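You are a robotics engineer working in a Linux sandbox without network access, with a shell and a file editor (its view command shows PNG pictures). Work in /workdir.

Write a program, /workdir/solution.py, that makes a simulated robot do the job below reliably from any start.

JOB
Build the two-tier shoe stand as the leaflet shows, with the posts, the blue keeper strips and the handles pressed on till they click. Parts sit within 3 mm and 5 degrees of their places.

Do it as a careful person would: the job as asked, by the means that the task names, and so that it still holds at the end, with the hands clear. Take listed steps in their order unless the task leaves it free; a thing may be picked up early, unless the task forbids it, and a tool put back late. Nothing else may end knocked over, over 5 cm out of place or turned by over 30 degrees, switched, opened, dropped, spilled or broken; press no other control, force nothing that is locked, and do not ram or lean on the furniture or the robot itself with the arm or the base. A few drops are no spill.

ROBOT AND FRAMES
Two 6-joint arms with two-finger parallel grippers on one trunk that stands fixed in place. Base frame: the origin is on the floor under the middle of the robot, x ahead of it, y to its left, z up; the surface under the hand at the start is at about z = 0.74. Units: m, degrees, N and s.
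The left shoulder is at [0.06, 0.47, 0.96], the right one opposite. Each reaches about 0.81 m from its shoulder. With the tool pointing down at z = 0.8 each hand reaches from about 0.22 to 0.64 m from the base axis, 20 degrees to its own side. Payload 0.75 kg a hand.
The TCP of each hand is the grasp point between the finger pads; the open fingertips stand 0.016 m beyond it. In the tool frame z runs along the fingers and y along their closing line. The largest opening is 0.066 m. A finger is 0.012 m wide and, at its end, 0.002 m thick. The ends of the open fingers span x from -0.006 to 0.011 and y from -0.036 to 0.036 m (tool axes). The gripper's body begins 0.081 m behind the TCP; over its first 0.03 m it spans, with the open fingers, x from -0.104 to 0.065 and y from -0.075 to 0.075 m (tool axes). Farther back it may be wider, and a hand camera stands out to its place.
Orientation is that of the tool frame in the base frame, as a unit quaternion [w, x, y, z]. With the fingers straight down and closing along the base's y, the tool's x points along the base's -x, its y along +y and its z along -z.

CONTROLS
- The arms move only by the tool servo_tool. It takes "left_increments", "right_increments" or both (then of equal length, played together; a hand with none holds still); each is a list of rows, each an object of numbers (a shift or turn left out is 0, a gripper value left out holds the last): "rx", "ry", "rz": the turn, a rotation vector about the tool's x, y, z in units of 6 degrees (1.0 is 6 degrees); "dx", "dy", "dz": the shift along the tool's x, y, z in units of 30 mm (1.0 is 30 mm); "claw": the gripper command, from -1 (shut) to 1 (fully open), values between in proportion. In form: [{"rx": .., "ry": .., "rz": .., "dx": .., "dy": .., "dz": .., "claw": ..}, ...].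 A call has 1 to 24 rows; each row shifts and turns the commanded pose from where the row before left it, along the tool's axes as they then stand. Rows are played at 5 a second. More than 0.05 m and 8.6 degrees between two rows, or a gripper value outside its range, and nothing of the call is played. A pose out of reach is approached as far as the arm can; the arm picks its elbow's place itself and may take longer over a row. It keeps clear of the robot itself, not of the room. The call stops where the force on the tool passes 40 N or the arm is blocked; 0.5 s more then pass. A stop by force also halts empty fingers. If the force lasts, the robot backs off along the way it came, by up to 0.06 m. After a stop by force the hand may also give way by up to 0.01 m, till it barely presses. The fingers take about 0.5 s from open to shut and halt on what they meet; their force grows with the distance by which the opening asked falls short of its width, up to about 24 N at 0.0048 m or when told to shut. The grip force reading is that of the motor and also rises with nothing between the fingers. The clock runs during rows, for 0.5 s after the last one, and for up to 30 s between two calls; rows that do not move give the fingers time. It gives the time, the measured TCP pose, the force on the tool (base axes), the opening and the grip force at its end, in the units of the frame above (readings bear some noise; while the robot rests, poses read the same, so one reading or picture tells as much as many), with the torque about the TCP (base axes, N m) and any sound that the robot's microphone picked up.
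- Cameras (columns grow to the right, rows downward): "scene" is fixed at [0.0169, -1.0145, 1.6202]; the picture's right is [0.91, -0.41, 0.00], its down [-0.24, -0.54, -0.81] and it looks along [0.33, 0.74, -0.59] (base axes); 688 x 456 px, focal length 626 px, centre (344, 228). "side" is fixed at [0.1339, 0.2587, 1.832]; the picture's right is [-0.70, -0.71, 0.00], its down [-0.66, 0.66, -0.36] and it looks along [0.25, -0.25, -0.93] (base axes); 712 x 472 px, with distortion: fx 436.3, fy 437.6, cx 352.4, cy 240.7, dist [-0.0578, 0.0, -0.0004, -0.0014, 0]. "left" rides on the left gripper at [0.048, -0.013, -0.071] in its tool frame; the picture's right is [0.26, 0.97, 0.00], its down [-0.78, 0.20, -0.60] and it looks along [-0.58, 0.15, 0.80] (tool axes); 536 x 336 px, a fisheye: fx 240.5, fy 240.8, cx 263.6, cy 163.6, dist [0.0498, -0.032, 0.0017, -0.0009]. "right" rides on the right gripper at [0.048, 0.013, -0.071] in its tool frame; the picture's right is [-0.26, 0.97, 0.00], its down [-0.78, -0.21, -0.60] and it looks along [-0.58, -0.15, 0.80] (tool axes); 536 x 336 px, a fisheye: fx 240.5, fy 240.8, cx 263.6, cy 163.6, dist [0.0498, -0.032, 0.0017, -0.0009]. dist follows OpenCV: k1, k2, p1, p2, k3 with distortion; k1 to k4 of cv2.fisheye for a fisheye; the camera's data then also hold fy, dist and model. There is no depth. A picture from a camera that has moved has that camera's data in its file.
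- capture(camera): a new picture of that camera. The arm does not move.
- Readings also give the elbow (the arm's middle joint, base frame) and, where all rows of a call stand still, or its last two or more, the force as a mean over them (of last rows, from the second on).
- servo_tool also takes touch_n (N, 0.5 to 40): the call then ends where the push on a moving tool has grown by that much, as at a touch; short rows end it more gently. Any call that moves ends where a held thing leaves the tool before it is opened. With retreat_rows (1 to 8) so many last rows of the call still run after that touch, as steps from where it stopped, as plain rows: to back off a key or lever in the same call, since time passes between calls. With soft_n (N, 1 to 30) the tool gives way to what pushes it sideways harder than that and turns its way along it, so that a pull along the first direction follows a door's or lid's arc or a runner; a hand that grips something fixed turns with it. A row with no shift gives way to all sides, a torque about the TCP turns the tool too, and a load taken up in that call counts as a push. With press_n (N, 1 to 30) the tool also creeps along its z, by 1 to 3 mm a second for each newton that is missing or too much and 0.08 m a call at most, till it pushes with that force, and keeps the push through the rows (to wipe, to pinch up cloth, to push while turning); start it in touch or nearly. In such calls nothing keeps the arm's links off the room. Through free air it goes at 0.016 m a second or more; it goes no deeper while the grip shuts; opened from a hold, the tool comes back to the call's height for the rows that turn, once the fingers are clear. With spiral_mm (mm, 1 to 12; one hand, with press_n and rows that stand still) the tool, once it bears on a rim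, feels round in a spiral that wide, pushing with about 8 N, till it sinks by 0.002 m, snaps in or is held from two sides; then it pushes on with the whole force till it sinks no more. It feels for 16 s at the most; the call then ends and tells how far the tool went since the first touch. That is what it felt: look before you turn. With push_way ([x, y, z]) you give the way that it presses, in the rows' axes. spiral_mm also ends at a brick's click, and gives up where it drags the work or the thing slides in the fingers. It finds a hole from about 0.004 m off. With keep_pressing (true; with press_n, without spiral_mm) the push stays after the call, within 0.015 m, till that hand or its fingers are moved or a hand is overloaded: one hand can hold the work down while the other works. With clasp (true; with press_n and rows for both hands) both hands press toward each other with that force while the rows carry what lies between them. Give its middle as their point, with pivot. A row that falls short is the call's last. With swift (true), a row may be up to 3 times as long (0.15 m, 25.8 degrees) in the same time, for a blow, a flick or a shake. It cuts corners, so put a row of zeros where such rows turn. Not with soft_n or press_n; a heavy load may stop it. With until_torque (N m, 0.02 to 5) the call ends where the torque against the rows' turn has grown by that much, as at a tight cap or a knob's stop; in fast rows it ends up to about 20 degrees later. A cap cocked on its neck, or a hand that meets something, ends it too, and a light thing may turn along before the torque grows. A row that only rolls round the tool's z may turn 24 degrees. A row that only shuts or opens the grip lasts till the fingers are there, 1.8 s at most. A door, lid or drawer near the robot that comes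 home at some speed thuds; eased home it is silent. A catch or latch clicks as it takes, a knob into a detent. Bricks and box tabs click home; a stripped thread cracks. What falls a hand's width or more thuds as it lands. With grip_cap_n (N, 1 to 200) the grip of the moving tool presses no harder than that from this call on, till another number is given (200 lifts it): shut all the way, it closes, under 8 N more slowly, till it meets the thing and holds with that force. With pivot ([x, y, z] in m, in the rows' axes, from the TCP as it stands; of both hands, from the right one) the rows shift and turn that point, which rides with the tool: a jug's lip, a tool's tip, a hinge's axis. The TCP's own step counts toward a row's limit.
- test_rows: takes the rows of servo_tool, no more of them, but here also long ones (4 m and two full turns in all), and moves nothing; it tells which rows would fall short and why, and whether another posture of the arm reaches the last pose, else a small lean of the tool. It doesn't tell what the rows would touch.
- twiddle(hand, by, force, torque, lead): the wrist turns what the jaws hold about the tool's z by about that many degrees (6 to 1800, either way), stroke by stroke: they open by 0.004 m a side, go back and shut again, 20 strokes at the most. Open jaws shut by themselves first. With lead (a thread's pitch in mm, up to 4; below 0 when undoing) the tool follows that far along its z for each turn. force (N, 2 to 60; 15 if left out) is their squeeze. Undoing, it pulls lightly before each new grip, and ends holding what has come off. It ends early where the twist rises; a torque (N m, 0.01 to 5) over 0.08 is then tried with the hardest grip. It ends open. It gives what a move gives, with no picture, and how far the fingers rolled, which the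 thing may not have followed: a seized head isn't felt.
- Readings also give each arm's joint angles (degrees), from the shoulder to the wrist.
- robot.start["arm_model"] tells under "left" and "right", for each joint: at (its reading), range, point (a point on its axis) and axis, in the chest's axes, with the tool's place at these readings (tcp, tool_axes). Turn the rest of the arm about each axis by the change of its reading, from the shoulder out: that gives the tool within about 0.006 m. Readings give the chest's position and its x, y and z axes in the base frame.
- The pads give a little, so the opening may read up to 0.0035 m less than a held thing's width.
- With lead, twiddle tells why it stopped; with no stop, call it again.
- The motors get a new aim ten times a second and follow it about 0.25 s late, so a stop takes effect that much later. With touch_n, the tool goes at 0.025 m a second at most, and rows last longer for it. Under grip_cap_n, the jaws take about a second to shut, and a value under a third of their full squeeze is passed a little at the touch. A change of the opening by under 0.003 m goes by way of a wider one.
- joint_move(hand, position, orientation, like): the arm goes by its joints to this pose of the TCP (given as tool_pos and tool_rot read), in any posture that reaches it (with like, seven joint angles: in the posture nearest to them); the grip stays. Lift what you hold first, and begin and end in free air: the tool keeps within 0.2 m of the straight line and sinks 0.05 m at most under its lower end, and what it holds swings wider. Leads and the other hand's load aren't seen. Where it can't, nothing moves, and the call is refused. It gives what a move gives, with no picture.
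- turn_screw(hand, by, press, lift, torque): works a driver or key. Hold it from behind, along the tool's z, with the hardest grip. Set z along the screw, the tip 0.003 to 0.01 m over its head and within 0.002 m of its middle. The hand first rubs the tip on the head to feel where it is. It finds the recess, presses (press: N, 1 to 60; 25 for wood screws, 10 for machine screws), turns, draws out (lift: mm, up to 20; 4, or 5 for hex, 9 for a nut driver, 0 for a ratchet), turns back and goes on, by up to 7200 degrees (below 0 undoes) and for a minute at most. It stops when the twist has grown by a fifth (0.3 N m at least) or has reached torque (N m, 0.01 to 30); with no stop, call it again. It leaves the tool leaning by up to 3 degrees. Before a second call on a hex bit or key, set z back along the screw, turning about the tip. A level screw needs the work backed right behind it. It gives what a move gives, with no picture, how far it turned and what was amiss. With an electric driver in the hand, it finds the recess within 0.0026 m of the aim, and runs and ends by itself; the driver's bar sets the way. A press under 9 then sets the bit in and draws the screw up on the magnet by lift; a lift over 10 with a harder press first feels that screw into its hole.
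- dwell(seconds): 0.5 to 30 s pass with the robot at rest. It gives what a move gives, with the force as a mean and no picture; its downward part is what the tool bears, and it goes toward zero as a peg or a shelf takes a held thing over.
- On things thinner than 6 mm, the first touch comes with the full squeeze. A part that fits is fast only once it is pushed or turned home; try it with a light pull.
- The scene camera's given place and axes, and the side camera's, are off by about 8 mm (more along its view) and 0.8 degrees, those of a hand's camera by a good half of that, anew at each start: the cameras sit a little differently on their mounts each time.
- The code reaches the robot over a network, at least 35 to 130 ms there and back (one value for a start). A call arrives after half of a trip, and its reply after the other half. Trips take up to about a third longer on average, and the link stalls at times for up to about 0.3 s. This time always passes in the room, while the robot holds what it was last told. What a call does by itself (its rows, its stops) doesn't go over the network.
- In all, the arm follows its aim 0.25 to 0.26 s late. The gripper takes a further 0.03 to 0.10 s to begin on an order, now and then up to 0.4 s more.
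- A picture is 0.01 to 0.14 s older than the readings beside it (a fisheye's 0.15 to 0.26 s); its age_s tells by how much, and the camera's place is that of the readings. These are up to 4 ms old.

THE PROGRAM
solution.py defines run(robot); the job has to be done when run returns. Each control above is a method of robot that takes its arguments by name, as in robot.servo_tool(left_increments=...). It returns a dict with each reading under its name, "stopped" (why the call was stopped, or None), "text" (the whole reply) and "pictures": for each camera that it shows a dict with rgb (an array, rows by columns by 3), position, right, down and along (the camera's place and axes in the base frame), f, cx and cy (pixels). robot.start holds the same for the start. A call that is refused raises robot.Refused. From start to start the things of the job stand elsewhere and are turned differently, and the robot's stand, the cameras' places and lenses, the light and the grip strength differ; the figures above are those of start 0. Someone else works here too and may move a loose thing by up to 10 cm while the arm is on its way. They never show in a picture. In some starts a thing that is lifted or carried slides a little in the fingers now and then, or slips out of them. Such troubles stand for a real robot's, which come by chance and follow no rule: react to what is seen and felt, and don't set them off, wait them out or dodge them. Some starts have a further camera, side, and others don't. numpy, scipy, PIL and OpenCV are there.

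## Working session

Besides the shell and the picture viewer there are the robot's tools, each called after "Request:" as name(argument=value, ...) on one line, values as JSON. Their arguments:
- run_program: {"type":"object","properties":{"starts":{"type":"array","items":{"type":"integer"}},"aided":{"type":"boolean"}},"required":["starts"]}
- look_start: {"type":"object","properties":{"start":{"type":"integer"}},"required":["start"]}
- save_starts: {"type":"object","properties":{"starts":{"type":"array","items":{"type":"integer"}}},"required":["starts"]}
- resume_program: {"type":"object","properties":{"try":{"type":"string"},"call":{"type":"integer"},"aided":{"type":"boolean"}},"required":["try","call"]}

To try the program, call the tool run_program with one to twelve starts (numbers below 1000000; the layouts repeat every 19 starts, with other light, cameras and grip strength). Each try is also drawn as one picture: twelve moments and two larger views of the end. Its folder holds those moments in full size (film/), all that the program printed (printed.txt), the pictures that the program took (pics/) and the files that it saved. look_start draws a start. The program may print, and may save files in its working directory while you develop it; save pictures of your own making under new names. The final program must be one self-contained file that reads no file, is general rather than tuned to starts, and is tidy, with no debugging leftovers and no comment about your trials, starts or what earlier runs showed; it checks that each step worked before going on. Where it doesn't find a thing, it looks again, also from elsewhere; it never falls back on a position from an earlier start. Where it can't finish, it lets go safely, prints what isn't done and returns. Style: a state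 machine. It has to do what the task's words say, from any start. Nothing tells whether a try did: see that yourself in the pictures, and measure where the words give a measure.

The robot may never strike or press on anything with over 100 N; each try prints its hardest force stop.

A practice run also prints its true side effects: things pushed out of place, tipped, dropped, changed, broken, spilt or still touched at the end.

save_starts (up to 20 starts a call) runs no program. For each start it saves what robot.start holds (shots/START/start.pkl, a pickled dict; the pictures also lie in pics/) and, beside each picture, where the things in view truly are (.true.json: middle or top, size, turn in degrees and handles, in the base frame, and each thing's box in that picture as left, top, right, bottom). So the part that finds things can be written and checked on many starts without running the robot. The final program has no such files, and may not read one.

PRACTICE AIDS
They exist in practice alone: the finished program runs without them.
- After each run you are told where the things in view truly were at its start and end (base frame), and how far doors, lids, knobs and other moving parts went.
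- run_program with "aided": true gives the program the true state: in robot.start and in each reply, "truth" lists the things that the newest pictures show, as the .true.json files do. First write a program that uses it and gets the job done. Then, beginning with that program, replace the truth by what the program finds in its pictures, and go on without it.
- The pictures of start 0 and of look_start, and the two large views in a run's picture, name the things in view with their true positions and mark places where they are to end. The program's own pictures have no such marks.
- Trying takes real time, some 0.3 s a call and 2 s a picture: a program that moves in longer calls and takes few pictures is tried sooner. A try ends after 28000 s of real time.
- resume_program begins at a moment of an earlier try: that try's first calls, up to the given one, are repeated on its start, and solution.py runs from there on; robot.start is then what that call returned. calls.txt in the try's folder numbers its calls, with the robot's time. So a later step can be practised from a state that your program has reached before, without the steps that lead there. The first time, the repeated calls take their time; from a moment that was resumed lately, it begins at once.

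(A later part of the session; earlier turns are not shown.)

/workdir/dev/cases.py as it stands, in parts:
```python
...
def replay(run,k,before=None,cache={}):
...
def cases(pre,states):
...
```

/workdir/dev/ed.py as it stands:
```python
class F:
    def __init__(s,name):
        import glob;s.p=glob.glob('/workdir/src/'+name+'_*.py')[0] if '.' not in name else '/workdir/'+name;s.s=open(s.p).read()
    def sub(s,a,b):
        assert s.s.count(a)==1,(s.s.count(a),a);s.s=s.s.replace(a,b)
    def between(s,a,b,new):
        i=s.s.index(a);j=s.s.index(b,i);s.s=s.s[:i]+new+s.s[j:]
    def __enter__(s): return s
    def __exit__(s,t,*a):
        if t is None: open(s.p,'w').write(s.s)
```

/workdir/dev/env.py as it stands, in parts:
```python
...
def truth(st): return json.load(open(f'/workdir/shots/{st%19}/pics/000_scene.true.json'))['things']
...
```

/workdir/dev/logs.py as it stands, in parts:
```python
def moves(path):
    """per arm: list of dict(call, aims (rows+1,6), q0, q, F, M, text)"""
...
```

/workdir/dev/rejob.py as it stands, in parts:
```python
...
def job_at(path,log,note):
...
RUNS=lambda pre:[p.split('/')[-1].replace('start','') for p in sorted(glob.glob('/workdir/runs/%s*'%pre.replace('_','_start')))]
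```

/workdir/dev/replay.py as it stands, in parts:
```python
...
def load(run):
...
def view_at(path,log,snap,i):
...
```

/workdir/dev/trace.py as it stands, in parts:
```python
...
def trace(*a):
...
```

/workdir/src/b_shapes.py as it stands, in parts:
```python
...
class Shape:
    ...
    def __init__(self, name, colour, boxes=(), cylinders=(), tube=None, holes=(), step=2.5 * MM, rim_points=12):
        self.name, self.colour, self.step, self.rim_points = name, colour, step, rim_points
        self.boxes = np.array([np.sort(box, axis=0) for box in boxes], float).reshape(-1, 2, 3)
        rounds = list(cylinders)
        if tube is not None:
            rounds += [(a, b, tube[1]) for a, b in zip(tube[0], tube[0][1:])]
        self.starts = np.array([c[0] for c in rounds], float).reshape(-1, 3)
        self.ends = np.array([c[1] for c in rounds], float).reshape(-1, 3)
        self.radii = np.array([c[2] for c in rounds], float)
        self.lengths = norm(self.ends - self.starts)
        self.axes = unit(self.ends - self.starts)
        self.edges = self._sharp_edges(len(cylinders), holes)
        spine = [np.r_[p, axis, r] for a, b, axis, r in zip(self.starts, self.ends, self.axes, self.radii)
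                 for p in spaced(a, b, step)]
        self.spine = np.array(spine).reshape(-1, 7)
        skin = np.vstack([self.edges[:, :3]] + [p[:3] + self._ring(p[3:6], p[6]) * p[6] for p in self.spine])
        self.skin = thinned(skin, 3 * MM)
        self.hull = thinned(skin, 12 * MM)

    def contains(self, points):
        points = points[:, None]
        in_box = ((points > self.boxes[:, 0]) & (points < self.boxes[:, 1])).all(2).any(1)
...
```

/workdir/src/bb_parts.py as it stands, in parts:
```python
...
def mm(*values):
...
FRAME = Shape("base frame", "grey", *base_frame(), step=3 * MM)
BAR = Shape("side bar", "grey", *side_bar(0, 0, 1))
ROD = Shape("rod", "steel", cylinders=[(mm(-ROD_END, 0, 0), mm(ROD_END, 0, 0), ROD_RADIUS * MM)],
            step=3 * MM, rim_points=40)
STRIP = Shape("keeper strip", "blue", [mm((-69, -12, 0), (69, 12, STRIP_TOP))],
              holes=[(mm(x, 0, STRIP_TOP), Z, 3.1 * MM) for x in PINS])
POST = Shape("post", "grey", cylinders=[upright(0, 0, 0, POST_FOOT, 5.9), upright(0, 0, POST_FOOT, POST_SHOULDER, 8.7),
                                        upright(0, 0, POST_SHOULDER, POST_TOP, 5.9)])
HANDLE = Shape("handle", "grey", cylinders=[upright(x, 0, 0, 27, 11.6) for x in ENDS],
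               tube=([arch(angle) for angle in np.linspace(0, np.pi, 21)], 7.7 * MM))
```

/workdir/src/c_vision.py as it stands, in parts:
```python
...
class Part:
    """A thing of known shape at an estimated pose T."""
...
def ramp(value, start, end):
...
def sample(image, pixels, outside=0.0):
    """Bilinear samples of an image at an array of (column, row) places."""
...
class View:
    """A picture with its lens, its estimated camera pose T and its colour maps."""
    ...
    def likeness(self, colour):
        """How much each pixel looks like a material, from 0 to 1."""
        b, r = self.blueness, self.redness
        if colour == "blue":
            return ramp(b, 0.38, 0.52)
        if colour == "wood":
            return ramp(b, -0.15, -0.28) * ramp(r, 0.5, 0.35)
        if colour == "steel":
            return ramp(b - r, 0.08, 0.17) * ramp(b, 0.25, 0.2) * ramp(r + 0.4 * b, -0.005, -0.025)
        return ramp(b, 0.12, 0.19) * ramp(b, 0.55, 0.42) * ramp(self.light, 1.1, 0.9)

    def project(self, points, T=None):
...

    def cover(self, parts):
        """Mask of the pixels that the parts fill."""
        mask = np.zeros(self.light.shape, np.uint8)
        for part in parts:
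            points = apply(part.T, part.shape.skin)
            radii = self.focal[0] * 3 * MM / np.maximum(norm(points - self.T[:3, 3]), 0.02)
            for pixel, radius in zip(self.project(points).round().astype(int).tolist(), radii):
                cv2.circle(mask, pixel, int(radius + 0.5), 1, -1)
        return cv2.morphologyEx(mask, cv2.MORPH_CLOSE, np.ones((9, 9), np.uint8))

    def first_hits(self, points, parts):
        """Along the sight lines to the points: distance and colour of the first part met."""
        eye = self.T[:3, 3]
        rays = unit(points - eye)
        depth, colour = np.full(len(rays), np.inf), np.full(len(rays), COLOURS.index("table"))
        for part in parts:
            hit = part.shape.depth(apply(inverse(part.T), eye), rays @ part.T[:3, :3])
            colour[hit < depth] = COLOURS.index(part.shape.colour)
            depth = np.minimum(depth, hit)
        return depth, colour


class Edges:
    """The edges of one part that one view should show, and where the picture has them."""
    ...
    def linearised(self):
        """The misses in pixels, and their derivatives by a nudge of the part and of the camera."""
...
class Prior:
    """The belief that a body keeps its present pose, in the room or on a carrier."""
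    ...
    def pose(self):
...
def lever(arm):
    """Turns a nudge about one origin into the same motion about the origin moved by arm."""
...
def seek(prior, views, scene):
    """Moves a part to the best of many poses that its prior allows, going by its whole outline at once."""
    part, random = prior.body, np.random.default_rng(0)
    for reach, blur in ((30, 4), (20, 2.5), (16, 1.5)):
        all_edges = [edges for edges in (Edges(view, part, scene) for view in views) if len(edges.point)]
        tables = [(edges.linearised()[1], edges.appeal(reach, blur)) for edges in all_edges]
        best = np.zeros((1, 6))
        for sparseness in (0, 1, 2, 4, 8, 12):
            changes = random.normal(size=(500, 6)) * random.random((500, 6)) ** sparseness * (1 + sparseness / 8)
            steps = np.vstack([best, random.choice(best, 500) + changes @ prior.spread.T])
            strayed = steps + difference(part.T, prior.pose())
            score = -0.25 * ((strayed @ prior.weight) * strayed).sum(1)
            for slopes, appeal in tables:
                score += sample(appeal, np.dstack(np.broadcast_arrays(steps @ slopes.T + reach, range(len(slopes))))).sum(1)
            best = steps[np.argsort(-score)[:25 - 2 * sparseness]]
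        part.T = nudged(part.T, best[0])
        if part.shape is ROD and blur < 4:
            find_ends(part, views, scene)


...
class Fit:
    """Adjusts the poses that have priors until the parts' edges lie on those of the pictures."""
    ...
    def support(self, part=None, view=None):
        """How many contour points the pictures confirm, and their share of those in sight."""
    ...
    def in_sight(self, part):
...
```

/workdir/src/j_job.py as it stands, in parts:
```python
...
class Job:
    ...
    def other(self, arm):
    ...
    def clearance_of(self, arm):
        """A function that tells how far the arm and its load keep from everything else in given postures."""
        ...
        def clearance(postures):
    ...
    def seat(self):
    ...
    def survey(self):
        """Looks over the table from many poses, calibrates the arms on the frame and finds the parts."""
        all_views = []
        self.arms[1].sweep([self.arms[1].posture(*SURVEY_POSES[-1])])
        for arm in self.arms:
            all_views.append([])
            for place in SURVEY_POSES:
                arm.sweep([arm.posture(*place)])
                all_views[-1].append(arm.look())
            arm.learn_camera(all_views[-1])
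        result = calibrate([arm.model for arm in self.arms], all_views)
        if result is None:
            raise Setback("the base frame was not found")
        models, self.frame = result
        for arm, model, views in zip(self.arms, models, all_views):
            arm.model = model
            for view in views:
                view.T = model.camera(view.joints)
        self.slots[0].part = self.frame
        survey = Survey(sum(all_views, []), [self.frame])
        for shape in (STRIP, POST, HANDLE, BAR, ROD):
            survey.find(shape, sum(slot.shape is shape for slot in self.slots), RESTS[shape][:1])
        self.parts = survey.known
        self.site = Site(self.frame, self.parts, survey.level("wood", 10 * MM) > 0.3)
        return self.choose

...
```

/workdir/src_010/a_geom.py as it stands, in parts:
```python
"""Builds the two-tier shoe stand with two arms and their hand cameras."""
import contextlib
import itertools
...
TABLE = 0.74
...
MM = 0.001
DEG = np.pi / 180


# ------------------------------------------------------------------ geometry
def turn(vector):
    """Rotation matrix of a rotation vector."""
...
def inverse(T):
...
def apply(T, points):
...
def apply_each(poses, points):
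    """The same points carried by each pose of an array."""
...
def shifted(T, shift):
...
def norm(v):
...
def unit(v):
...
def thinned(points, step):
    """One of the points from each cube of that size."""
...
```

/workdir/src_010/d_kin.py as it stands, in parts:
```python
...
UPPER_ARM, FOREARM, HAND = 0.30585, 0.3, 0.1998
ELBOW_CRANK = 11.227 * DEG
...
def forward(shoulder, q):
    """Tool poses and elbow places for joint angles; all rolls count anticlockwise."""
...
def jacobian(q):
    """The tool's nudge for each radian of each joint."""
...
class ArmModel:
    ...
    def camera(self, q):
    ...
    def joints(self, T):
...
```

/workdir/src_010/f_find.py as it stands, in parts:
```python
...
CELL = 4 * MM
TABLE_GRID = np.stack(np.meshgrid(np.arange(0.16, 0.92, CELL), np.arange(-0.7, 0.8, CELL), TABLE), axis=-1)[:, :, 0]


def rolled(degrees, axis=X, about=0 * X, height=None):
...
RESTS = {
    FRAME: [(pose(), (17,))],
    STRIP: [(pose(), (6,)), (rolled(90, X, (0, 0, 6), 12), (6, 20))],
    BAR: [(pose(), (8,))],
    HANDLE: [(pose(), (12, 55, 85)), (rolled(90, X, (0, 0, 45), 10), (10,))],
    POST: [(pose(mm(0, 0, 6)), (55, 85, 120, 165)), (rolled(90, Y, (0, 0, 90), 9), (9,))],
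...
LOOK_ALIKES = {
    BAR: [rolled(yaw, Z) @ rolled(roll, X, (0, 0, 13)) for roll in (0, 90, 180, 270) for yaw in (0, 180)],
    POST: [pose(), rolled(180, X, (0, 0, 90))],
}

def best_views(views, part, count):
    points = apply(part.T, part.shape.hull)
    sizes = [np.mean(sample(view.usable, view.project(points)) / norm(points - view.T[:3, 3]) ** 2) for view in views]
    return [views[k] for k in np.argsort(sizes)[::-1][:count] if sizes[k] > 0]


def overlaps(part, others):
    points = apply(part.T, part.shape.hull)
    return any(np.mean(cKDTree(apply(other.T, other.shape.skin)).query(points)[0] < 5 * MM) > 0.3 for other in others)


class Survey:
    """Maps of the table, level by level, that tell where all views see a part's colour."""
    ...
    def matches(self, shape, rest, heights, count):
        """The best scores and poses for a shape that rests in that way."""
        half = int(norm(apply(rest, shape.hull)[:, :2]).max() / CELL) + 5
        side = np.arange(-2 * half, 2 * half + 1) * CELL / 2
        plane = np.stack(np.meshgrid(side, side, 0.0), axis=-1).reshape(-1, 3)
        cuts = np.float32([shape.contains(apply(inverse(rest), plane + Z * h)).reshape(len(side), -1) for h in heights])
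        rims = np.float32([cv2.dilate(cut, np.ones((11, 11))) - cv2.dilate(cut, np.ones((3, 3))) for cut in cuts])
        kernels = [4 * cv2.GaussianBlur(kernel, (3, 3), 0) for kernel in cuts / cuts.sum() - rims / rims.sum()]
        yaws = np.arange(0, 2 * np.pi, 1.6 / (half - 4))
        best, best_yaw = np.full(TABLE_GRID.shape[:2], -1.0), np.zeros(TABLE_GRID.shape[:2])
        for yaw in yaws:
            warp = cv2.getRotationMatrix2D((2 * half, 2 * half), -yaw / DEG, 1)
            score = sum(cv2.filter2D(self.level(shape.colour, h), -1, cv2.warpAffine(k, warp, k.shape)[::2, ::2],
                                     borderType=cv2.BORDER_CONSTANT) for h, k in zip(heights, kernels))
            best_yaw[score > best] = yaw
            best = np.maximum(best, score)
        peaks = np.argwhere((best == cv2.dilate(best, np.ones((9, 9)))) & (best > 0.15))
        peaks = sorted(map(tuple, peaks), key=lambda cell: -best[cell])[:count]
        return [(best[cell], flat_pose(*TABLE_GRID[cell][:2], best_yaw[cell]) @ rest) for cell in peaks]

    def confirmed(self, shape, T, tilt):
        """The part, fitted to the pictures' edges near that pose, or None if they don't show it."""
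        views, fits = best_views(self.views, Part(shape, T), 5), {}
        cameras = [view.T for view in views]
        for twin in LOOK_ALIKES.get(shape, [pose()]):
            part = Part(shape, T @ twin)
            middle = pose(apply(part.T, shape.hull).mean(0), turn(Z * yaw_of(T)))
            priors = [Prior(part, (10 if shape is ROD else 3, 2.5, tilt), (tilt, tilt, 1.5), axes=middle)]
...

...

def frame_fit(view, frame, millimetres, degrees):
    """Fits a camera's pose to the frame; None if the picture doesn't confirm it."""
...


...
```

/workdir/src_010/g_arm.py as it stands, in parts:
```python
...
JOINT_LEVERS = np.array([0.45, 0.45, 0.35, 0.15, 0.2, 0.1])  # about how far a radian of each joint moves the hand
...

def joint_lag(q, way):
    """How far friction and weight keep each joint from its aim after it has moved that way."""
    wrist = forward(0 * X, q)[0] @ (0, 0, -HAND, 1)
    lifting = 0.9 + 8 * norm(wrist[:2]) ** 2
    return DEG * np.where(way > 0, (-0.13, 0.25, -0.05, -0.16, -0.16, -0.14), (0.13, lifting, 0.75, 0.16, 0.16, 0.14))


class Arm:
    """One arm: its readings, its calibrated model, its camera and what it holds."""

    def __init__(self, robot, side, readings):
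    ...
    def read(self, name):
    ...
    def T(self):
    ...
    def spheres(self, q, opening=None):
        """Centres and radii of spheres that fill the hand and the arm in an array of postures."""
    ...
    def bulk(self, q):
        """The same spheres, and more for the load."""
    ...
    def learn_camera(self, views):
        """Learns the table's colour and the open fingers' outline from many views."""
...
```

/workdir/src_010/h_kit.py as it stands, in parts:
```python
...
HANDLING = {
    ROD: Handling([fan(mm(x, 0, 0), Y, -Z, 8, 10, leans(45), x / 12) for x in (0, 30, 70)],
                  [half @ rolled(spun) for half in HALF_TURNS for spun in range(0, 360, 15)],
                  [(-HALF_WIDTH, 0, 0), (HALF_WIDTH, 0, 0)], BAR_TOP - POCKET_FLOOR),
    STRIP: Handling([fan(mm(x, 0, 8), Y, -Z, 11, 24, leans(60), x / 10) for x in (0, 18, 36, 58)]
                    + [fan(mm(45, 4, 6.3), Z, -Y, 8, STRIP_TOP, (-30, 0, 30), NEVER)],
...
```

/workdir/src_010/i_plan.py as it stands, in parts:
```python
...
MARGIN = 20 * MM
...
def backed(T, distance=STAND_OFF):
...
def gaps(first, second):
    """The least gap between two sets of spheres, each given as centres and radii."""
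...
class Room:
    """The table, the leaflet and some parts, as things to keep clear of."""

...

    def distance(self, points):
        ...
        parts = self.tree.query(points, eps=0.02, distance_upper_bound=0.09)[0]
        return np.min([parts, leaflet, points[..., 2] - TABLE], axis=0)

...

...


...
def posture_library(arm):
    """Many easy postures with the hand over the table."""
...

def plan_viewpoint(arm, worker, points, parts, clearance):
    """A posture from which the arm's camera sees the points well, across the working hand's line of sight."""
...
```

View /workdir/v/m.png

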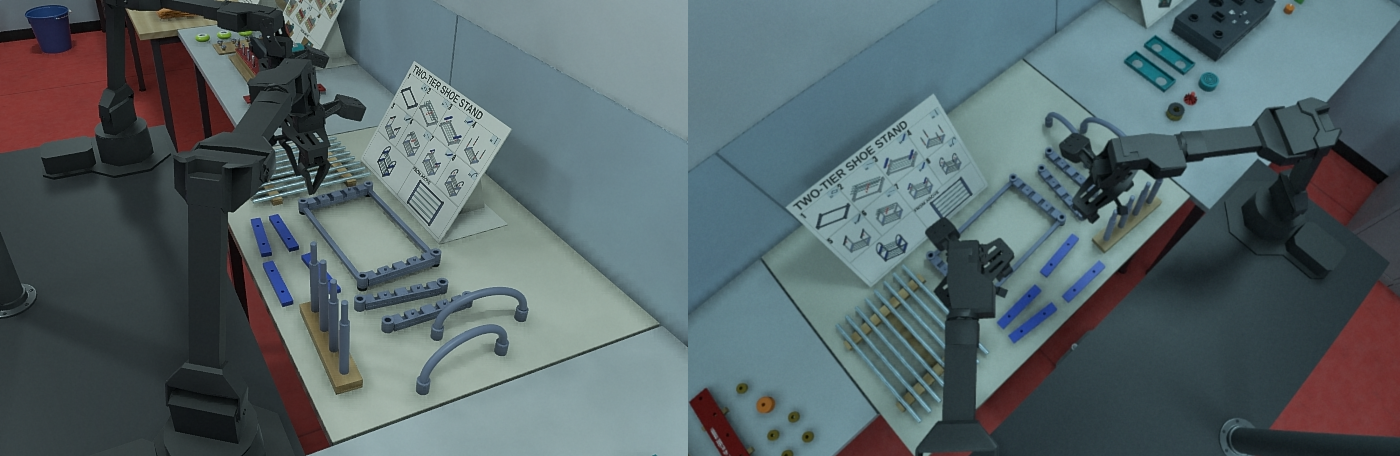

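```bash
cd /workdir; export OMP_NUM_THREADS=1 OPENBLAS_NUM_THREADS=1; cat > /tmp/e.py <<'E'
exec(open('dev/ed.py').read())
with F('i') as f:
    f.s=f.s[:f.s.index('def plan_viewpoint')]+'''def in_the_open(eye, points, spheres):
    """Whether the sight line to each point passes clear of the spheres."""
    centres, radii = spheres
    rays = unit(points - eye)
    along = np.clip(rays @ (centres - eye).T, 50 * MM, norm(points - eye)[:, None] - 10 * MM)
    return (norm(eye + along[..., None] * rays[:, None] - centres) > radii).all(1)


def insight(arm, q, part, stand, hand):
    """What a picture from that posture would tell about a held part's pose on the stand, as an inverse covariance."""
    arm.lens.T = arm.model.camera(q)

    def evidence(seen):
        edges = Edges(arm.lens, seen, [part] + stand)
        slopes = edges.linearised()[1] @ lever(seen.T[:3, 3] - part.T[:3, 3])
        weight = edges.size * edges.sureness ** 2 * in_the_open(arm.lens.T[:3, 3], apply(seen.T, edges.point), hand)
        return 0.1 * slopes.T * weight @ slopes

    own = evidence(part)
    return own - own @ np.linalg.solve(own + evidence(stand[0]) + Prior(part, 1.5, 0.3).weight, own)


def plan_viewpoint(arm, worker, seat, stand, clearance, shunned):
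    """The posture from which the arm's camera adds most to what the working hand sees of its load over the seat."""
    part, hand = worker.load, worker.spheres(worker.joints())
    handling, postures = HANDLING[part.shape], np.vstack([[arm.joints()], arm.library])
    cameras = arm.model.camera(postures)
    pegs = apply_each(np.array([part.T, shifted(seat, handling.travel * Z)]), handling.pegs)
    local = apply_each(inverse(cameras)[:, None], pegs)
    promise = sample(arm.clear_sight, arm.lens.project(local, pose())) * ramp(norm(local), 0.34, 0.18)
    promise = promise.min(1).max(1) * ramp(cameras[:, 2, 3] - pegs[1, 0, 2], 0.04, 0.08)
    for eye in shunned:
        promise *= ramp(norm(cameras[:, :3, 3] - eye), 0.03, 0.1)
    likely = np.argsort(-promise * np.r_[1, RANDOM.random(len(arm.library))])[:500]
    likely = likely[(promise[likely] > 0) & (clearance(postures[likely]) > 1.5 * MARGIN)]
    likely = [k for k in likely if in_the_open(cameras[k, :3, 3], pegs[1], hand).any()][:60]
    known = insight(worker, worker.joints(), part, stand, hand) + Prior(part, 3, 3).weight
    slopes = np.vstack([lever(peg - part.T[:3, 3])[:3] * [[1], [1], [0.3]] for peg in pegs[0]])

    def cost(q):
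        doubt = slopes @ np.linalg.solve(known + insight(arm, q, part, stand, hand), slopes.T)
        return np.sqrt(np.trace(doubt)) * (1 + 0.3 * norm((q - postures[0]) * JOINT_LEVERS))
    return min(postures[likely], key=cost, default=None)

'''
    f.sub('''        return np.min([parts, leaflet, points[..., 2] - TABLE], axis=0)''','''        platform = np.maximum(points[..., 0] - 0.19, points[..., 2] - 0.84)
        return np.min([parts, leaflet, platform, points[..., 2] - TABLE], axis=0)''')
    f.sub('"""The table, the leaflet and some parts','"""The table, the leaflet, the robot\'s own platform and some parts')
with F('a') as f:
    f.sub('DEG = np.pi / 180\n','DEG = np.pi / 180\nRANDOM = np.random.default_rng(0)\n')
with F('c') as f:
    f.sub('part, random = prior.body, np.random.default_rng(0)','part = prior.body')
    f.s=f.s.replace('random.normal','RANDOM.normal').replace('random.random(','RANDOM.random(').replace('random.choice','RANDOM.choice')
with F('g') as f:
    f.sub('''0.7, 1)
''','''0.7, 1)
        self.lens.usable = cv2.erode(clear, np.ones((21, 21)), borderValue=0)
''')
E
python3 /tmp/e.py; cat > /tmp/a.py <<'E'
exec(open('/workdir/dev/cases.py').read())
_,SN=pickle.load(open('/workdir/runs/008_start22/log.pkl','rb'));base={}
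for sd in('left','right'):
    a=FA(sd);vs=[View(n[2]) for n in SN if n[0]==sd];a.lens=View([n[2] for n in SN if n[0]==sd][0]);a.learn_camera(vs);a.library=posture_library(a);base[sd]=a
out={}
for run,k,state,slot in cases(sys.argv[1],('align',)):
    path,log,notes=load(run);j=job_at(path,log,notes[k])
    for a in j.arms: b=base[a.side];a.lens,a.clear_sight,a.library=b.lens,b.clear_sight,b.library
    arm=j.held.arm;w=j.other(arm);part=j.part;seat=j.seat();stand=[s.part for s in j.slots if s.part];hand=arm.spheres(arm.joints())
    goal=seat@arm.grasp;cl=j.clearance_of(w);ahead=[arm.bulk(q) for q in arm.model.joints(np.array([goal,backed(goal)]))]
    t=time.time();q=plan_viewpoint(w,arm,seat,stand,lambda q:np.min([cl(q)]+[gaps(w.bulk(q),b) for b in ahead],0),[]);t=time.time()-t
    known=insight(arm,arm.joints(),part,stand,hand)+Prior(part,3,3).weight
    S=np.vstack([lever(p-part.T[:3,3])[:3] for p in apply(part.T,j.handling.pegs)])
    sd=lambda q:np.sqrt(np.diag(S@np.linalg.solve(known+insight(w,q,part,stand,hand),S.T))).reshape(-1,3).max(0)/MM
    f=lambda v:'%.1f,%.1f,%.1f'%tuple(v)
    out.setdefault(run,[]).append(''.join(x[0] for x in slot.split())+' '+f(sd(w.joints()))+'>'+(f(sd(q)) if q is not None else 'NONE'))
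for k,v in out.items(): print(k,' | '.join(v))
print(t)
E
python3 /tmp/a.py '010_6[12]' > /tmp/o1 2>&1 & python3 /tmp/a.py '010_7[34]' > /tmp/o2 2>&1; wait; cat /tmp/o1 /tmp/o2
```

```text
010_61 lr1 1.7,2.1,3.4>1.3,1.0,1.2 | lr2 2.3,2.2,3.7>2.0,0.8,0.9 | lr3 1.7,1.6,2.9>1.2,0.7,1.2 | lr4 1.1,0.7,1.2>1.1,0.6,1.1 | lrks 0.8,0.9,0.7>0.6,0.8,0.8 | llks 0.8,0.6,0.7>0.8,0.6,0.7 | flp 1.0,0.9,1.0>1.0,0.9,1.0 | frp 0.7,1.4,0.9>0.7,0.9,1.3 | nlp 1.1,1.7,1.1>0.7,2.4,1.1 | nrp 1.6,2.0,1.2>0.7,0.8,1.1 | lsb 0.8,1.2,1.1>0.8,1.0,0.8 | rsb 0.8,1.2,1.2>0.8,0.9,1.0 | ur1 2.2,2.0,6.0>1.7,1.3,1.9 | ur2 3.9,1.9,5.4>1.9,1.1,1.5 | ur3 1.6,1.5,4.6>2.0,1.0,1.4 | ur4 1.4,2.6,4.2>1.6,1.3,1.7 | urks 0.7,1.1,1.2>0.7,1.0,1.5 | ulks 0.8,1.1,1.0>0.8,1.1,1.0 | lh 0.9,1.7,2.2>0.9,1.4,1.4 | rh 0.9,1.7,1.4>0.9,1.1,1.4
010_62 lr1 1.0,1.6,3.0>0.8,0.7,1.6 | lr2 2.2,1.2,4.6>1.0,0.9,1.6 | lr3 1.2,0.6,1.0>1.2,0.6,1.0 | lr4 1.7,1.7,5.0>1.1,1.1,1.5
0.674180269241333
010_73 lr1 2.8,1.1,3.1>0.9,0.5,2.2 | lr2 0.9,0.5,1.4>0.9,0.5,1.4 | lr3 2.0,0.8,3.8>1.0,0.6,1.2 | lr4 1.4,0.6,1.4>1.0,0.6,1.5 | lrks 0.6,0.5,0.6>0.6,0.5,0.6 | llks 0.5,0.6,0.5>0.5,0.6,0.5 | flp 0.8,1.0,1.0>0.7,0.9,0.9 | frp 0.8,1.4,0.7>0.7,1.2,0.7 | nlp 0.8,1.2,0.9>0.7,0.7,0.8 | nrp 0.7,0.9,0.6>0.7,0.7,0.8 | lsb 0.7,1.0,1.1>0.7,1.0,1.1 | rsb 1.2,1.0,1.3>0.8,0.9,1.0 | ur1 1.4,1.0,1.7>1.4,1.0,1.7 | ur2 1.1,1.4,1.9>1.1,1.4,1.9 | ur3 3.5,1.1,3.5>1.1,1.2,2.3 | ur4 2.8,1.5,4.3>1.1,1.1,2.9 | urks 0.8,0.9,1.0>0.8,0.9,1.0 | ulks 0.8,1.0,0.9>0.8,1.0,0.9 | lh 0.9,1.7,1.8>0.9,1.3,1.3 | rh 1.0,1.7,2.1>0.9,1.2,1.6
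010_74 lr1 1.3,2.4,2.3>0.8,0.5,1.7 | lr2 2.7,0.9,3.5>0.8,0.8,2.5 | lr3 1.8,0.8,4.6>1.1,0.9,3.1 | lr4 2.0,0.8,4.5>0.9,0.6,1.9 | lrks 0.5,0.5,0.5>0.5,0.5,0.5 | llks 0.7,0.6,0.5>0.6,0.6,0.7 | flp 1.1,1.7,1.1>0.8,1.5,1.0 | frp 0.6,1.3,0.8>0.7,1.0,1.0 | nlp 0.6,1.0,0.7>0.7,0.8,0.8 | nrp 0.7,0.8,0.7>0.5,0.7,0.7 | lsb 1.0,1.2,2.1>0.8,1.0,1.1 | rsb 0.9,1.1,1.0>0.9,0.9,1.3
0.9719085693359375
```

```bash
cd /workdir; export OMP_NUM_THREADS=1 OPENBLAS_NUM_THREADS=1; cat > /tmp/a.py <<'E'
exec(open('/workdir/dev/replay.py').read());exec(open('/workdir/dev/logs.py').read())
R=[]
for p in sorted(glob.glob('/workdir/runs/010*')+glob.glob('/workdir/runs/009*')):
    for sd,m in moves(p).items():
        for x in m:
            if x['name']=='servo_tool' and not x['odd'] and x['state'] in('pick','align','release','hand_over') and 4<len(x['aims'])<11:
                st=abs(x['aims'][-1]-x['aims'][-2]).max()
                if st<1*DEG: R.append((p[-2:]+sd[0],x['q'],x['q']-x['q0'],x['q']-x['aims'][-1]))
name,q,dq,lag=map(np.array,zip(*R));print(len(q));lag/=DEG;dq/=DEG
lev=np.array([-jacobian(a)[2] for a in q]);T,el=forward(0*X,q);e=UPPER_ARM*np.sin(q[:,1]+ELBOW_CRANK);f=FOREARM*np.sin(q[:,1]+q[:,2]);one=e*0+1
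old=np.array([joint_lag(a,np.sign(d)) for a,d in zip(q,dq)])/DEG
for j in range(6):
    for s in(1,-1):
        k=dq[:,j]*s>.4;A=np.c_[one,lev[:,j],e,f] if j==1 else np.c_[one,lev[:,j],f] if j==2 else np.c_[one,lev[:,j]] if j in(3,4) else one[:,None]
        w=k*1.
        for _ in range(8): c=np.linalg.lstsq(A*w[:,None],lag[:,j]*w,rcond=None)[0];r=lag[:,j]-A@c;w=k/np.sqrt(1+(r/.2)**2)
        print(j+1,s,k.sum(),c,'mad %.3f old %.3f'%(np.median(abs(r[k])),np.median(abs((lag-old)[k,j]))),'90%% %.2f'%np.percentile(abs(r[k]),90),'by arm sd %.3f'%np.std([np.median(r[k&(name==n)]) for n in set(name) if (k&(name==n)).sum()>8]))
E
python3 /tmp/a.py
```

```text
487
1 1 69 [-0.134] mad 0.047 old 0.046 90% 0.13 by arm sd 0.000
1 -1 103 [0.134] mad 0.059 old 0.061 90% 0.14 by arm sd 0.025
2 1 213 [-0.597  0.556  1.228  1.292] mad 0.094 old 0.133 90% 0.23 by arm sd 0.056
2 -1 260 [0.757 1.049 4.695 1.423] mad 0.102 old 0.182 90% 0.28 by arm sd 0.087
3 1 278 [-0.168  0.57  -0.324] mad 0.161 old 0.174 90% 0.43 by arm sd 0.086
3 -1 168 [0.343 1.254 0.22 ] mad 0.149 old 0.165 90% 0.41 by arm sd 0.074
4 1 140 [-0.103  2.164] mad 0.174 old 0.193 90% 0.50 by arm sd 0.071
4 -1 118 [0.128 1.888] mad 0.161 old 0.209 90% 0.58 by arm sd 0.061
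5 1 209 [-0.271  0.907] mad 0.152 old 0.186 90% 0.37 by arm sd 0.070
5 -1 268 [0.276 1.359] mad 0.191 old 0.228 90% 0.45 by arm sd 0.064
6 1 141 [-0.14] mad 0.167 old 0.166 90% 0.61 by arm sd 0.066
6 -1 162 [0.091] mad 0.204 old 0.201 90% 0.51 by arm sd 0.054
```

```bash
cd /workdir; export OMP_NUM_THREADS=1 OPENBLAS_NUM_THREADS=1; cat > /tmp/e.py <<'E'
exec(open('dev/ed.py').read())
with F('g') as f:
    f.between('def joint_lag','class Arm:','''def joint_lag(q, way):
    """How far friction and weight keep each joint from its aim after it has moved that way."""
    upper, fore = UPPER_ARM * np.sin(q[1] + ELBOW_CRANK), FOREARM * np.sin(q[1] + q[2])
    rising = (-0.13, 1.23 * upper + 1.29 * fore - 0.6, -0.32 * fore - 0.17, -0.12, -0.27, -0.14)
    falling = (0.13, 4.7 * upper + 1.42 * fore + 0.76, 0.22 * fore + 0.34, 0.12, 0.27, 0.14)
    sag = np.where(way > 0, (0, 0.56, 0.57, 2, 0.9, 0), (0, 1.05, 1.25, 2, 1.35, 0))
    return DEG * (np.where(way > 0, rising, falling) - sag * jacobian(q)[2])


''')
with F('c') as f:
    f.sub('''            return ramp(b - r, 0.08, 0.17) * ramp(b, 0.25, 0.2) * ramp(r + 0.4 * b, -0.005, -0.025)
        return ramp(b, 0.12, 0.19) * ramp(b, 0.55, 0.42) * ramp(self.light, 1.1, 0.9)''','''            return ramp(b - r, 0.08, 0.17) * ramp(b, 0.32, 0.25) * ramp(self.greenness - 0.15 * b, 0, 0.025)
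        return ramp(b, 0.12, 0.19) * ramp(b, 0.55, 0.42) * ramp(self.greenness * self.light, 0.05, 0.03)''')
    f.sub('radii = self.focal[0] * 3 * MM /','radii = self.focal[0] * 2.5 * MM /')
    f.between('    def cover(self','    def first_hits','''    def cover(self, parts):
        """Mask of the pixels that the parts fill."""
        mask = np.zeros(self.light.shape, np.uint8)
        for part in parts:
            points = apply(part.T, np.vstack([part.shape.skin, part.shape.flesh]))
            radii = self.focal[0] * 2.5 * MM / np.maximum(norm(points - self.T[:3, 3]), 0.02)
            for pixel, radius in zip(self.project(points).round().astype(int).tolist(), radii):
                cv2.circle(mask, pixel, int(radius + 0.5), 1, -1)
        return cv2.morphologyEx(mask, cv2.MORPH_CLOSE, np.ones((3, 3), np.uint8))

''')
with F('b') as f:
    f.sub('''        self.hull = thinned(skin, 12 * MM)
''','''        self.hull = thinned(skin, 12 * MM)
        lattice = np.array(list(itertools.product(*map(np.arange, skin.min(0) + 3 * MM, skin.max(0), [4 * MM] * 3))))
        self.flesh = lattice[self.contains(lattice)]
''')
with F('f') as f:
    f.sub('np.arange(0.16, 0.92, CELL)','np.arange(0.16, 0.84, CELL)')
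    f.sub('borderType=cv2.BORDER_CONSTANT) for h, k','borderType=cv2.BORDER_REPLICATE) for h, k')
    f.sub('& (best > 0.15))','& (best > 0.15) & IN_REACH)')
    f.sub('''[:, :, 0]
''','''[:, :, 0]
IN_REACH = abs(TABLE_GRID[..., 0] - 0.5) < 0.26
''')
    f.between('    def confirmed(self','def frame_fit','''    def fitted(self, part, millimetres, degrees, scene):
        """Fits the part near its pose to the views that show it best."""
        views = best_views(self.views, part, 5)
        cameras, prior = [view.T for view in views], Prior(part, millimetres, degrees, axes=level_axes(part))
        seek(prior, views, scene + [part])
        fit = Fit([(view, part) for view in views], [prior] + [Prior(view, 0.7, 0.1) for view in views], scene, reach=2)
        verdict = Verdict(fit.merit(part), *fit.support(part), fit.in_sight(part))
        for view, camera in zip(views, cameras):
            view.T = camera
        return verdict

    def confirmed(self, shape, T, tilt):
        """The part, fitted to the pictures' edges near that pose, or None if they don't show it."""
        parts = [Part(shape, T @ twin) for twin in LOOK_ALIKES.get(shape, [pose()])]
        verdicts = {part: self.fitted(part, (4, 2, tilt), (2 * tilt, tilt, 1.5), self.known) for part in parts}
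        part = max(parts, key=verdicts.get)
        trace("candidate", shape.name, np.round(part.T[:3, 3] / MM), sorted(np.round(list(verdicts.values()), 2).tolist())[::-1][:2])
        merit, count, share, _ = verdicts[part]
        return part if count > 60 and share > 0.56 and merit > 0.25 * count else None

    def find(self, shape, count, matches, tilt=0.5):
        """Up to count parts of a shape that are not known yet, from a list of scores and poses."""
        found = []
        for _, T in sorted(matches, key=lambda match: -match[0]):
            if len(found) < count and not overlaps(Part(shape, T), self.known):
                trace("score", round(_, 2))
                part = self.confirmed(shape, T, tilt)
                if part and not overlaps(part, self.known):
                    found.append(part)
                    self.known.append(part)
        return found

    def find_resting(self, shape, count, rests):
        return self.find(shape, count, [match for rest, heights in rests
                                        for match in self.matches(shape, rest, mm(*heights), 3 * count + 3)])


''')
    f.sub('''def overlaps(part''','''def level_axes(part):
    """Axes in the middle of a part, with z upward and x under its longest reach."""
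    points = apply(part.T, part.shape.hull)
    way = np.linalg.eigh(np.cov(points[:, :2].T))[1][:, 1]
    return pose(points.mean(0), turn(Z * np.arctan2(way[1], way[0])))


def overlaps(part''')
    f.sub('''def best_views''','''Verdict = collections.namedtuple("Verdict", "merit count share in_sight")


def best_views''')
with F('a') as f: f.sub('import contextlib','import collections\nimport contextlib')
with F('j') as f: f.sub('survey.find(shape, sum(slot.shape is shape for slot in self.slots), RESTS[shape][:1])','survey.find_resting(shape, sum(slot.shape is shape for slot in self.slots), RESTS[shape][:1])')
E
python3 /tmp/e.py; cat > dev/tsurvey.py <<'E'
exec(open('/workdir/dev/rejob.py').read())
for run in RUNS(sys.argv[1]):
    path,log,notes=load(run);s=notes[0][2];t=time.time()
    views=[view_at(path,log,s,i) for i in range(3,notes[0][0]) if log[i][0]=='capture'];L=[]
    trace=lambda*a:L.append(a)
    sv=Survey(views,[Part(FRAME,s['parts'][0][1])]);out=[]
    for shape,n in((STRIP,4),(POST,4),(HANDLE,2),(BAR,2),(ROD,8)):
        L.clear();f=sv.find_resting(shape,n+int(os.environ.get('MORE',0)),RESTS[shape][:1]);c=[a for a in L if a[0]=='candidate'];sc=[a[1] for a in L if a[0]=='score']
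        old=[apply(T,shape.hull).mean(0) for nm,T in s['parts'] if nm==shape.name]
        d=[norm(np.array(old)-apply(p.T,shape.hull).mean(0)).min()/MM for p in f]
        sh=[a[3][0][2] for a in c]
        out.append('%s %d/%d sc%.2f sh%.2f d%.0f'%(shape.name[-4:],len(f),len(c),sc[min(n,len(sc))-1],min(sh[:n]),max(d))+(' next '+' '.join('%.2f:%.2f'%x for x in sorted(zip(sc[n:],sh[n:]),key=lambda x:-x[1])[:1]) if len(sh)>n else '')+(' alt%.2f'%max(a[3][1][0]/a[3][0][0] for a in c[:n]) if len(c[0][3])>1 else ''))
    print(run,' | '.join(out),'%.0fs'%(time.time()-t),flush=True)
E
MORE=1 python3 dev/tsurvey.py 009 > /tmp/o1 2>&1 & MORE=1 python3 dev/tsurvey.py 010 > /tmp/o2 2>&1; wait; cat /tmp/o1 /tmp/o2
```

```text
009_40 trip 4/9 sc0.83 sh0.96 d0 next 0.17:0.15 | post 4/8 sc0.41 sh0.67 d0 next 0.16:0.19 alt0.53 | ndle 2/9 sc0.47 sh0.86 d0 next 0.23:0.95 |  bar 2/7 sc0.55 sh0.86 d0 next 0.16:0.45 alt0.84 | rod 8/10 sc0.43 sh0.82 d8 next 0.21:0.06 63s
009_42 trip 4/11 sc0.75 sh0.89 d0 next 0.29:0.38 | post 4/12 sc0.42 sh0.67 d0 next 0.19:0.20 alt0.53 | ndle 2/11 sc0.59 sh0.88 d0 next 0.18:0.30 |  bar 2/8 sc0.70 sh0.98 d0 next 0.17:0.43 alt0.83 | rod 8/13 sc0.38 sh0.03 d8 next 0.37:0.88 79s
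009_45 trip 4/11 sc0.82 sh0.98 d0 next 0.47:0.36 | post 4/10 sc0.43 sh0.67 d0 next 0.19:0.22 alt0.44 | ndle 2/11 sc0.60 sh0.89 d1 next 0.24:0.89 |  bar 3/7 sc0.70 sh0.97 d381 next 0.16:0.56 alt0.90 | rod 8/11 sc0.36 sh0.86 d8 next 0.26:0.07 67s
009_46 trip 4/9 sc0.85 sh0.97 d0 next 0.17:0.08 | post 4/10 sc0.45 sh0.72 d0 next 0.18:0.19 alt0.55 | ndle 2/12 sc0.48 sh0.95 d1 next 0.20:0.99 |  bar 2/8 sc0.69 sh0.99 d0 next 0.17:0.31 alt0.83 | rod 8/11 sc0.46 sh0.86 d1 next 0.16:0.11 72s
009_47 trip 4/14 sc0.74 sh0.89 d0 next 0.39:0.40 | post 4/11 sc0.45 sh0.75 d0 next 0.19:0.28 alt0.56 | ndle 2/12 sc0.59 sh0.94 d0 next 0.16:0.30 |  bar 2/8 sc0.72 sh0.99 d0 next 0.19:0.40 alt0.84 | rod 8/13 sc0.35 sh0.06 d0 next 0.34:0.88 77s
009_48 trip 4/13 sc0.77 sh0.98 d0 next 0.43:0.47 | post 4/10 sc0.44 sh0.62 d0 next 0.17:0.18 alt0.58 | ndle 2/12 sc0.58 sh0.88 d0 next 0.18:0.35 |  bar 2/8 sc0.73 sh0.96 d0 next 0.19:0.35 alt0.86 | rod 8/12 sc0.39 sh0.74 d8 next 0.34:0.02 73s
009_51 trip 4/7 sc0.82 sh0.98 d7 next 0.17:0.17 | post 4/8 sc0.44 sh0.64 d0 next 0.16:0.18 alt0.48 | ndle 2/11 sc0.50 sh0.97 d0 next 0.20:0.96 |  bar 2/9 sc0.64 sh0.98 d0 next 0.17:0.45 alt0.80 | rod 8/11 sc0.49 sh0.87 d8 next 0.16:0.29 72s
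009_52 trip 4/8 sc0.83 sh0.98 d0 next 0.21:0.11 | post 4/11 sc0.45 sh0.59 d0 next 0.17:0.14 alt0.58 | ndle 2/11 sc0.51 sh0.97 d0 next 0.20:0.97 |  bar 2/9 sc0.69 sh0.97 d0 next 0.17:0.45 alt0.85 | rod 8/10 sc0.39 sh0.83 d31 next 0.21:0.04 72s
010_57 trip 4/9 sc0.83 sh0.98 d0 next 0.25:0.21 | post 4/12 sc0.47 sh0.70 d0 next 0.19:0.16 alt0.50 | ndle 2/11 sc0.58 sh0.96 d0 next 0.19:0.35 |  bar 2/8 sc0.67 sh0.97 d0 next 0.18:0.69 alt0.86 | rod 8/12 sc0.44 sh0.90 d8 next 0.16:0.07 74s
010_58 trip 4/9 sc0.82 sh0.97 d0 next 0.18:0.13 | post 4/9 sc0.43 sh0.73 d0 next 0.19:0.29 alt0.47 | ndle 2/11 sc0.53 sh0.93 d0 next 0.17:0.99 |  bar 2/4 sc0.67 sh0.99 d0 next 0.17:0.17 alt0.84 | rod 8/11 sc0.42 sh0.79 d32 next 0.22:0.09 51s
010_61 trip 4/10 sc0.72 sh0.95 d0 next 0.46:0.44 | post 4/10 sc0.43 sh0.65 d0 next 0.20:0.20 alt0.52 | ndle 2/12 sc0.56 sh0.89 d0 next 0.22:0.90 |  bar 2/7 sc0.70 sh0.98 d0 next 0.17:0.27 alt0.83 | rod 8/12 sc0.37 sh0.04 d1 next 0.33:0.79 72s
010_62 trip 4/11 sc0.80 sh0.89 d0 next 0.23:0.17 | post 4/9 sc0.46 sh0.68 d0 next 0.18:0.14 alt0.50 | ndle 2/8 sc0.54 sh0.98 d0 next 0.24:0.99 |  bar 2/6 sc0.71 sh0.91 d0 next 0.23:0.27 alt0.83 | rod 8/11 sc0.41 sh0.78 d31 next 0.17:0.10 62s
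010_69 trip 4/12 sc0.81 sh0.95 d0 next 0.21:0.15 | post 4/10 sc0.40 sh0.65 d0 next 0.17:0.13 alt0.66 | ndle 2/9 sc0.52 sh0.94 d0 next 0.15:0.31 |  bar 2/8 sc0.68 sh0.94 d1 next 0.17:0.37 alt0.79 | rod 8/11 sc0.43 sh0.91 d8 next 0.22:0.12 71s
010_73 trip 4/8 sc0.79 sh0.91 d0 next 0.18:0.00 | post 4/12 sc0.46 sh0.64 d0 next 0.18:0.19 alt0.52 | ndle 2/12 sc0.54 sh0.95 d0 next 0.20:1.00 |  bar 2/8 sc0.67 sh0.98 d0 next 0.18:0.41 alt0.84 | rod 8/10 sc0.48 sh0.91 d1 next 0.18:0.05 70s
010_74 trip 4/11 sc0.81 sh0.99 d0 next 0.20:0.33 | post 4/13 sc0.39 sh0.63 d0 next 0.18:0.34 alt0.47 | ndle 2/12 sc0.56 sh0.96 d0 next 0.17:0.36 |  bar 2/8 sc0.68 sh0.97 d0 next 0.16:0.42 alt0.87 | rod 8/12 sc0.46 sh0.95 d8 next 0.16:0.09 76s
010_75 trip 4/10 sc0.75 sh0.97 d0 next 0.19:0.17 | post 4/10 sc0.41 sh0.64 d0 next 0.19:0.20 alt0.49 | ndle 2/10 sc0.50 sh0.94 d0 next 0.18:0.33 |  bar 2/10 sc0.69 sh0.97 d0 next 0.18:0.45 alt0.85 | rod 8/11 sc0.42 sh0.89 d9 next 0.19:0.09 78s
```

```bash
cd /workdir; export OMP_NUM_THREADS=1 OPENBLAS_NUM_THREADS=1; python3 - <<'E'
exec(open('dev/ed.py').read())
with F('dev/tsurvey.py') as f:
    f.sub("old=[apply(T,shape.hull).mean(0) for","old=[T[:3,3] for");f.sub("apply(p.T,shape.hull).mean(0))","p.T[:3,3])")
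    f.sub("(ROD,8)):","(ROD,8))[int(os.environ.get('FIRST',0)):]:")
    f.sub("        sh=[","""        if os.environ.get('V'):
            tr=np.array([t.get('middle',t.get('top')) for t in truth(int(run[4:])) if 'rod' in t['name'] and 'rack' not in t['name']]);print([np.round((p.T[:3,3]-tr[norm(tr-p.T[:3,3]).argmin()])/MM).astype(int).tolist() for p in f])
        sh=[""")
E
python3 -c "
import json;print(json.load(open('/workdir/shots/5/pics/000_scene.true.json'))['things'][3])"; V=1 FIRST=4 python3 dev/tsurvey.py '010_[56]' > /tmp/o1 2>&1 & V=1 FIRST=4 python3 dev/tsurvey.py 010_7 > /tmp/o2 2>&1; wait; cat /tmp/o1 /tmp/o2
```

```text
{'name': 'steel rod', 'centre': [0.462, 0.437, 0.757], 'size': [0.324, 0.01, 0.01], 'yaw': 2.0, 'tilt': 11, 'foot_top_z': [0.751, 0.763], 'box': [220, 272, 289, 318]}
Traceback (most recent call last):
  File "/workdir/dev/tsurvey.py", line 12, in <module>
    tr=np.array([t.get('middle',t.get('top')) for t in truth(int(run[4:])) if 'rod' in t['name'] and 'rack' not in t['name']]);print([np.round((p.T[:3,3]-tr[norm(tr-p.T[:3,3]).argmin()])/MM).astype(int).tolist() for p in f])
                                                                                                                                                                  ~~^~~~~~~~~~
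ValueError: operands could not be broadcast together with shapes (8,) (3,) 
Traceback (most recent call last):
  File "/workdir/dev/tsurvey.py", line 12, in <module>
    tr=np.array([t.get('middle',t.get('top')) for t in truth(int(run[4:])) if 'rod' in t['name'] and 'rack' not in t['name']]);print([np.round((p.T[:3,3]-tr[norm(tr-p.T[:3,3]).argmin()])/MM).astype(int).tolist() for p in f])
                                                                                                                                                                  ~~^~~~~~~~~~
ValueError: operands could not be broadcast together with shapes (8,) (3,) 
```

```bash
cd /workdir; export OMP_NUM_THREADS=1 OPENBLAS_NUM_THREADS=1; sed -i "s/t.get('middle',t.get('top'))/t['centre']/" dev/tsurvey.py; V=1 FIRST=4 python3 dev/tsurvey.py '010_[56]' > /tmp/o1 2>&1 & V=1 FIRST=4 python3 dev/tsurvey.py 010_7 > /tmp/o2 2>&1; wait; cat /tmp/o1 /tmp/o2
```

```text
[[5, 2, 0], [4, 3, 0], [4, 3, 0], [5, 3, 0], [4, 3, 0], [4, 3, 0], [5, 3, 0], [4, 3, 0]]
010_57 rod 8/8 sc0.44 sh0.90 d0 10s
[[-8, 1, 0], [-7, 1, 0], [-8, 0, 0], [-7, 1, 0], [-9, 1, 0], [-8, 1, 0], [-9, 1, 0], [-8, 1, 0]]
010_58 rod 8/8 sc0.42 sh0.79 d31 10s
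[[1, 1, 0], [1, 1, 0], [1, 1, 0], [1, 1, 0], [0, 2, 0], [0, 1, 0], [0, 1, 0], [1, 2, 0]]
010_61 rod 8/11 sc0.37 sh0.04 d1 next 0.33:0.79 13s
[[-2, 0, 0], [-2, 0, 0], [-2, 0, 0], [-2, -1, 0], [-3, 0, 0], [-3, 0, 0], [-3, 1, 0], [-3, 0, 0]]
010_62 rod 8/8 sc0.41 sh0.78 d31 8s
[[-1, 1, 0], [-1, 1, 0], [0, 1, 0], [0, 1, 0], [-1, 1, 0], [0, 2, 0], [0, 1, 0], [-1, 1, 0]]
010_69 rod 8/8 sc0.43 sh0.91 d1 9s
[[5, 4, 0], [4, 5, 0], [4, 5, 0], [4, 5, 0], [3, 5, 0], [4, 4, 0], [4, 5, 0], [5, 5, 0]]
010_73 rod 8/8 sc0.48 sh0.91 d1 11s
[[0, 2, 0], [-1, 3, 0], [-2, 3, 0], [1, 2, 0], [0, 2, 0], [-1, 2, 0], [1, 2, 0], [-1, 2, 0]]
010_74 rod 8/8 sc0.46 sh0.95 d0 11s
[[1, 0, 0], [0, 0, 0], [0, 0, 0], [1, -1, 0], [0, 0, 0], [0, 0, 0], [0, 0, 0], [0, 0, 0]]
010_75 rod 8/8 sc0.42 sh0.89 d1 10s
```

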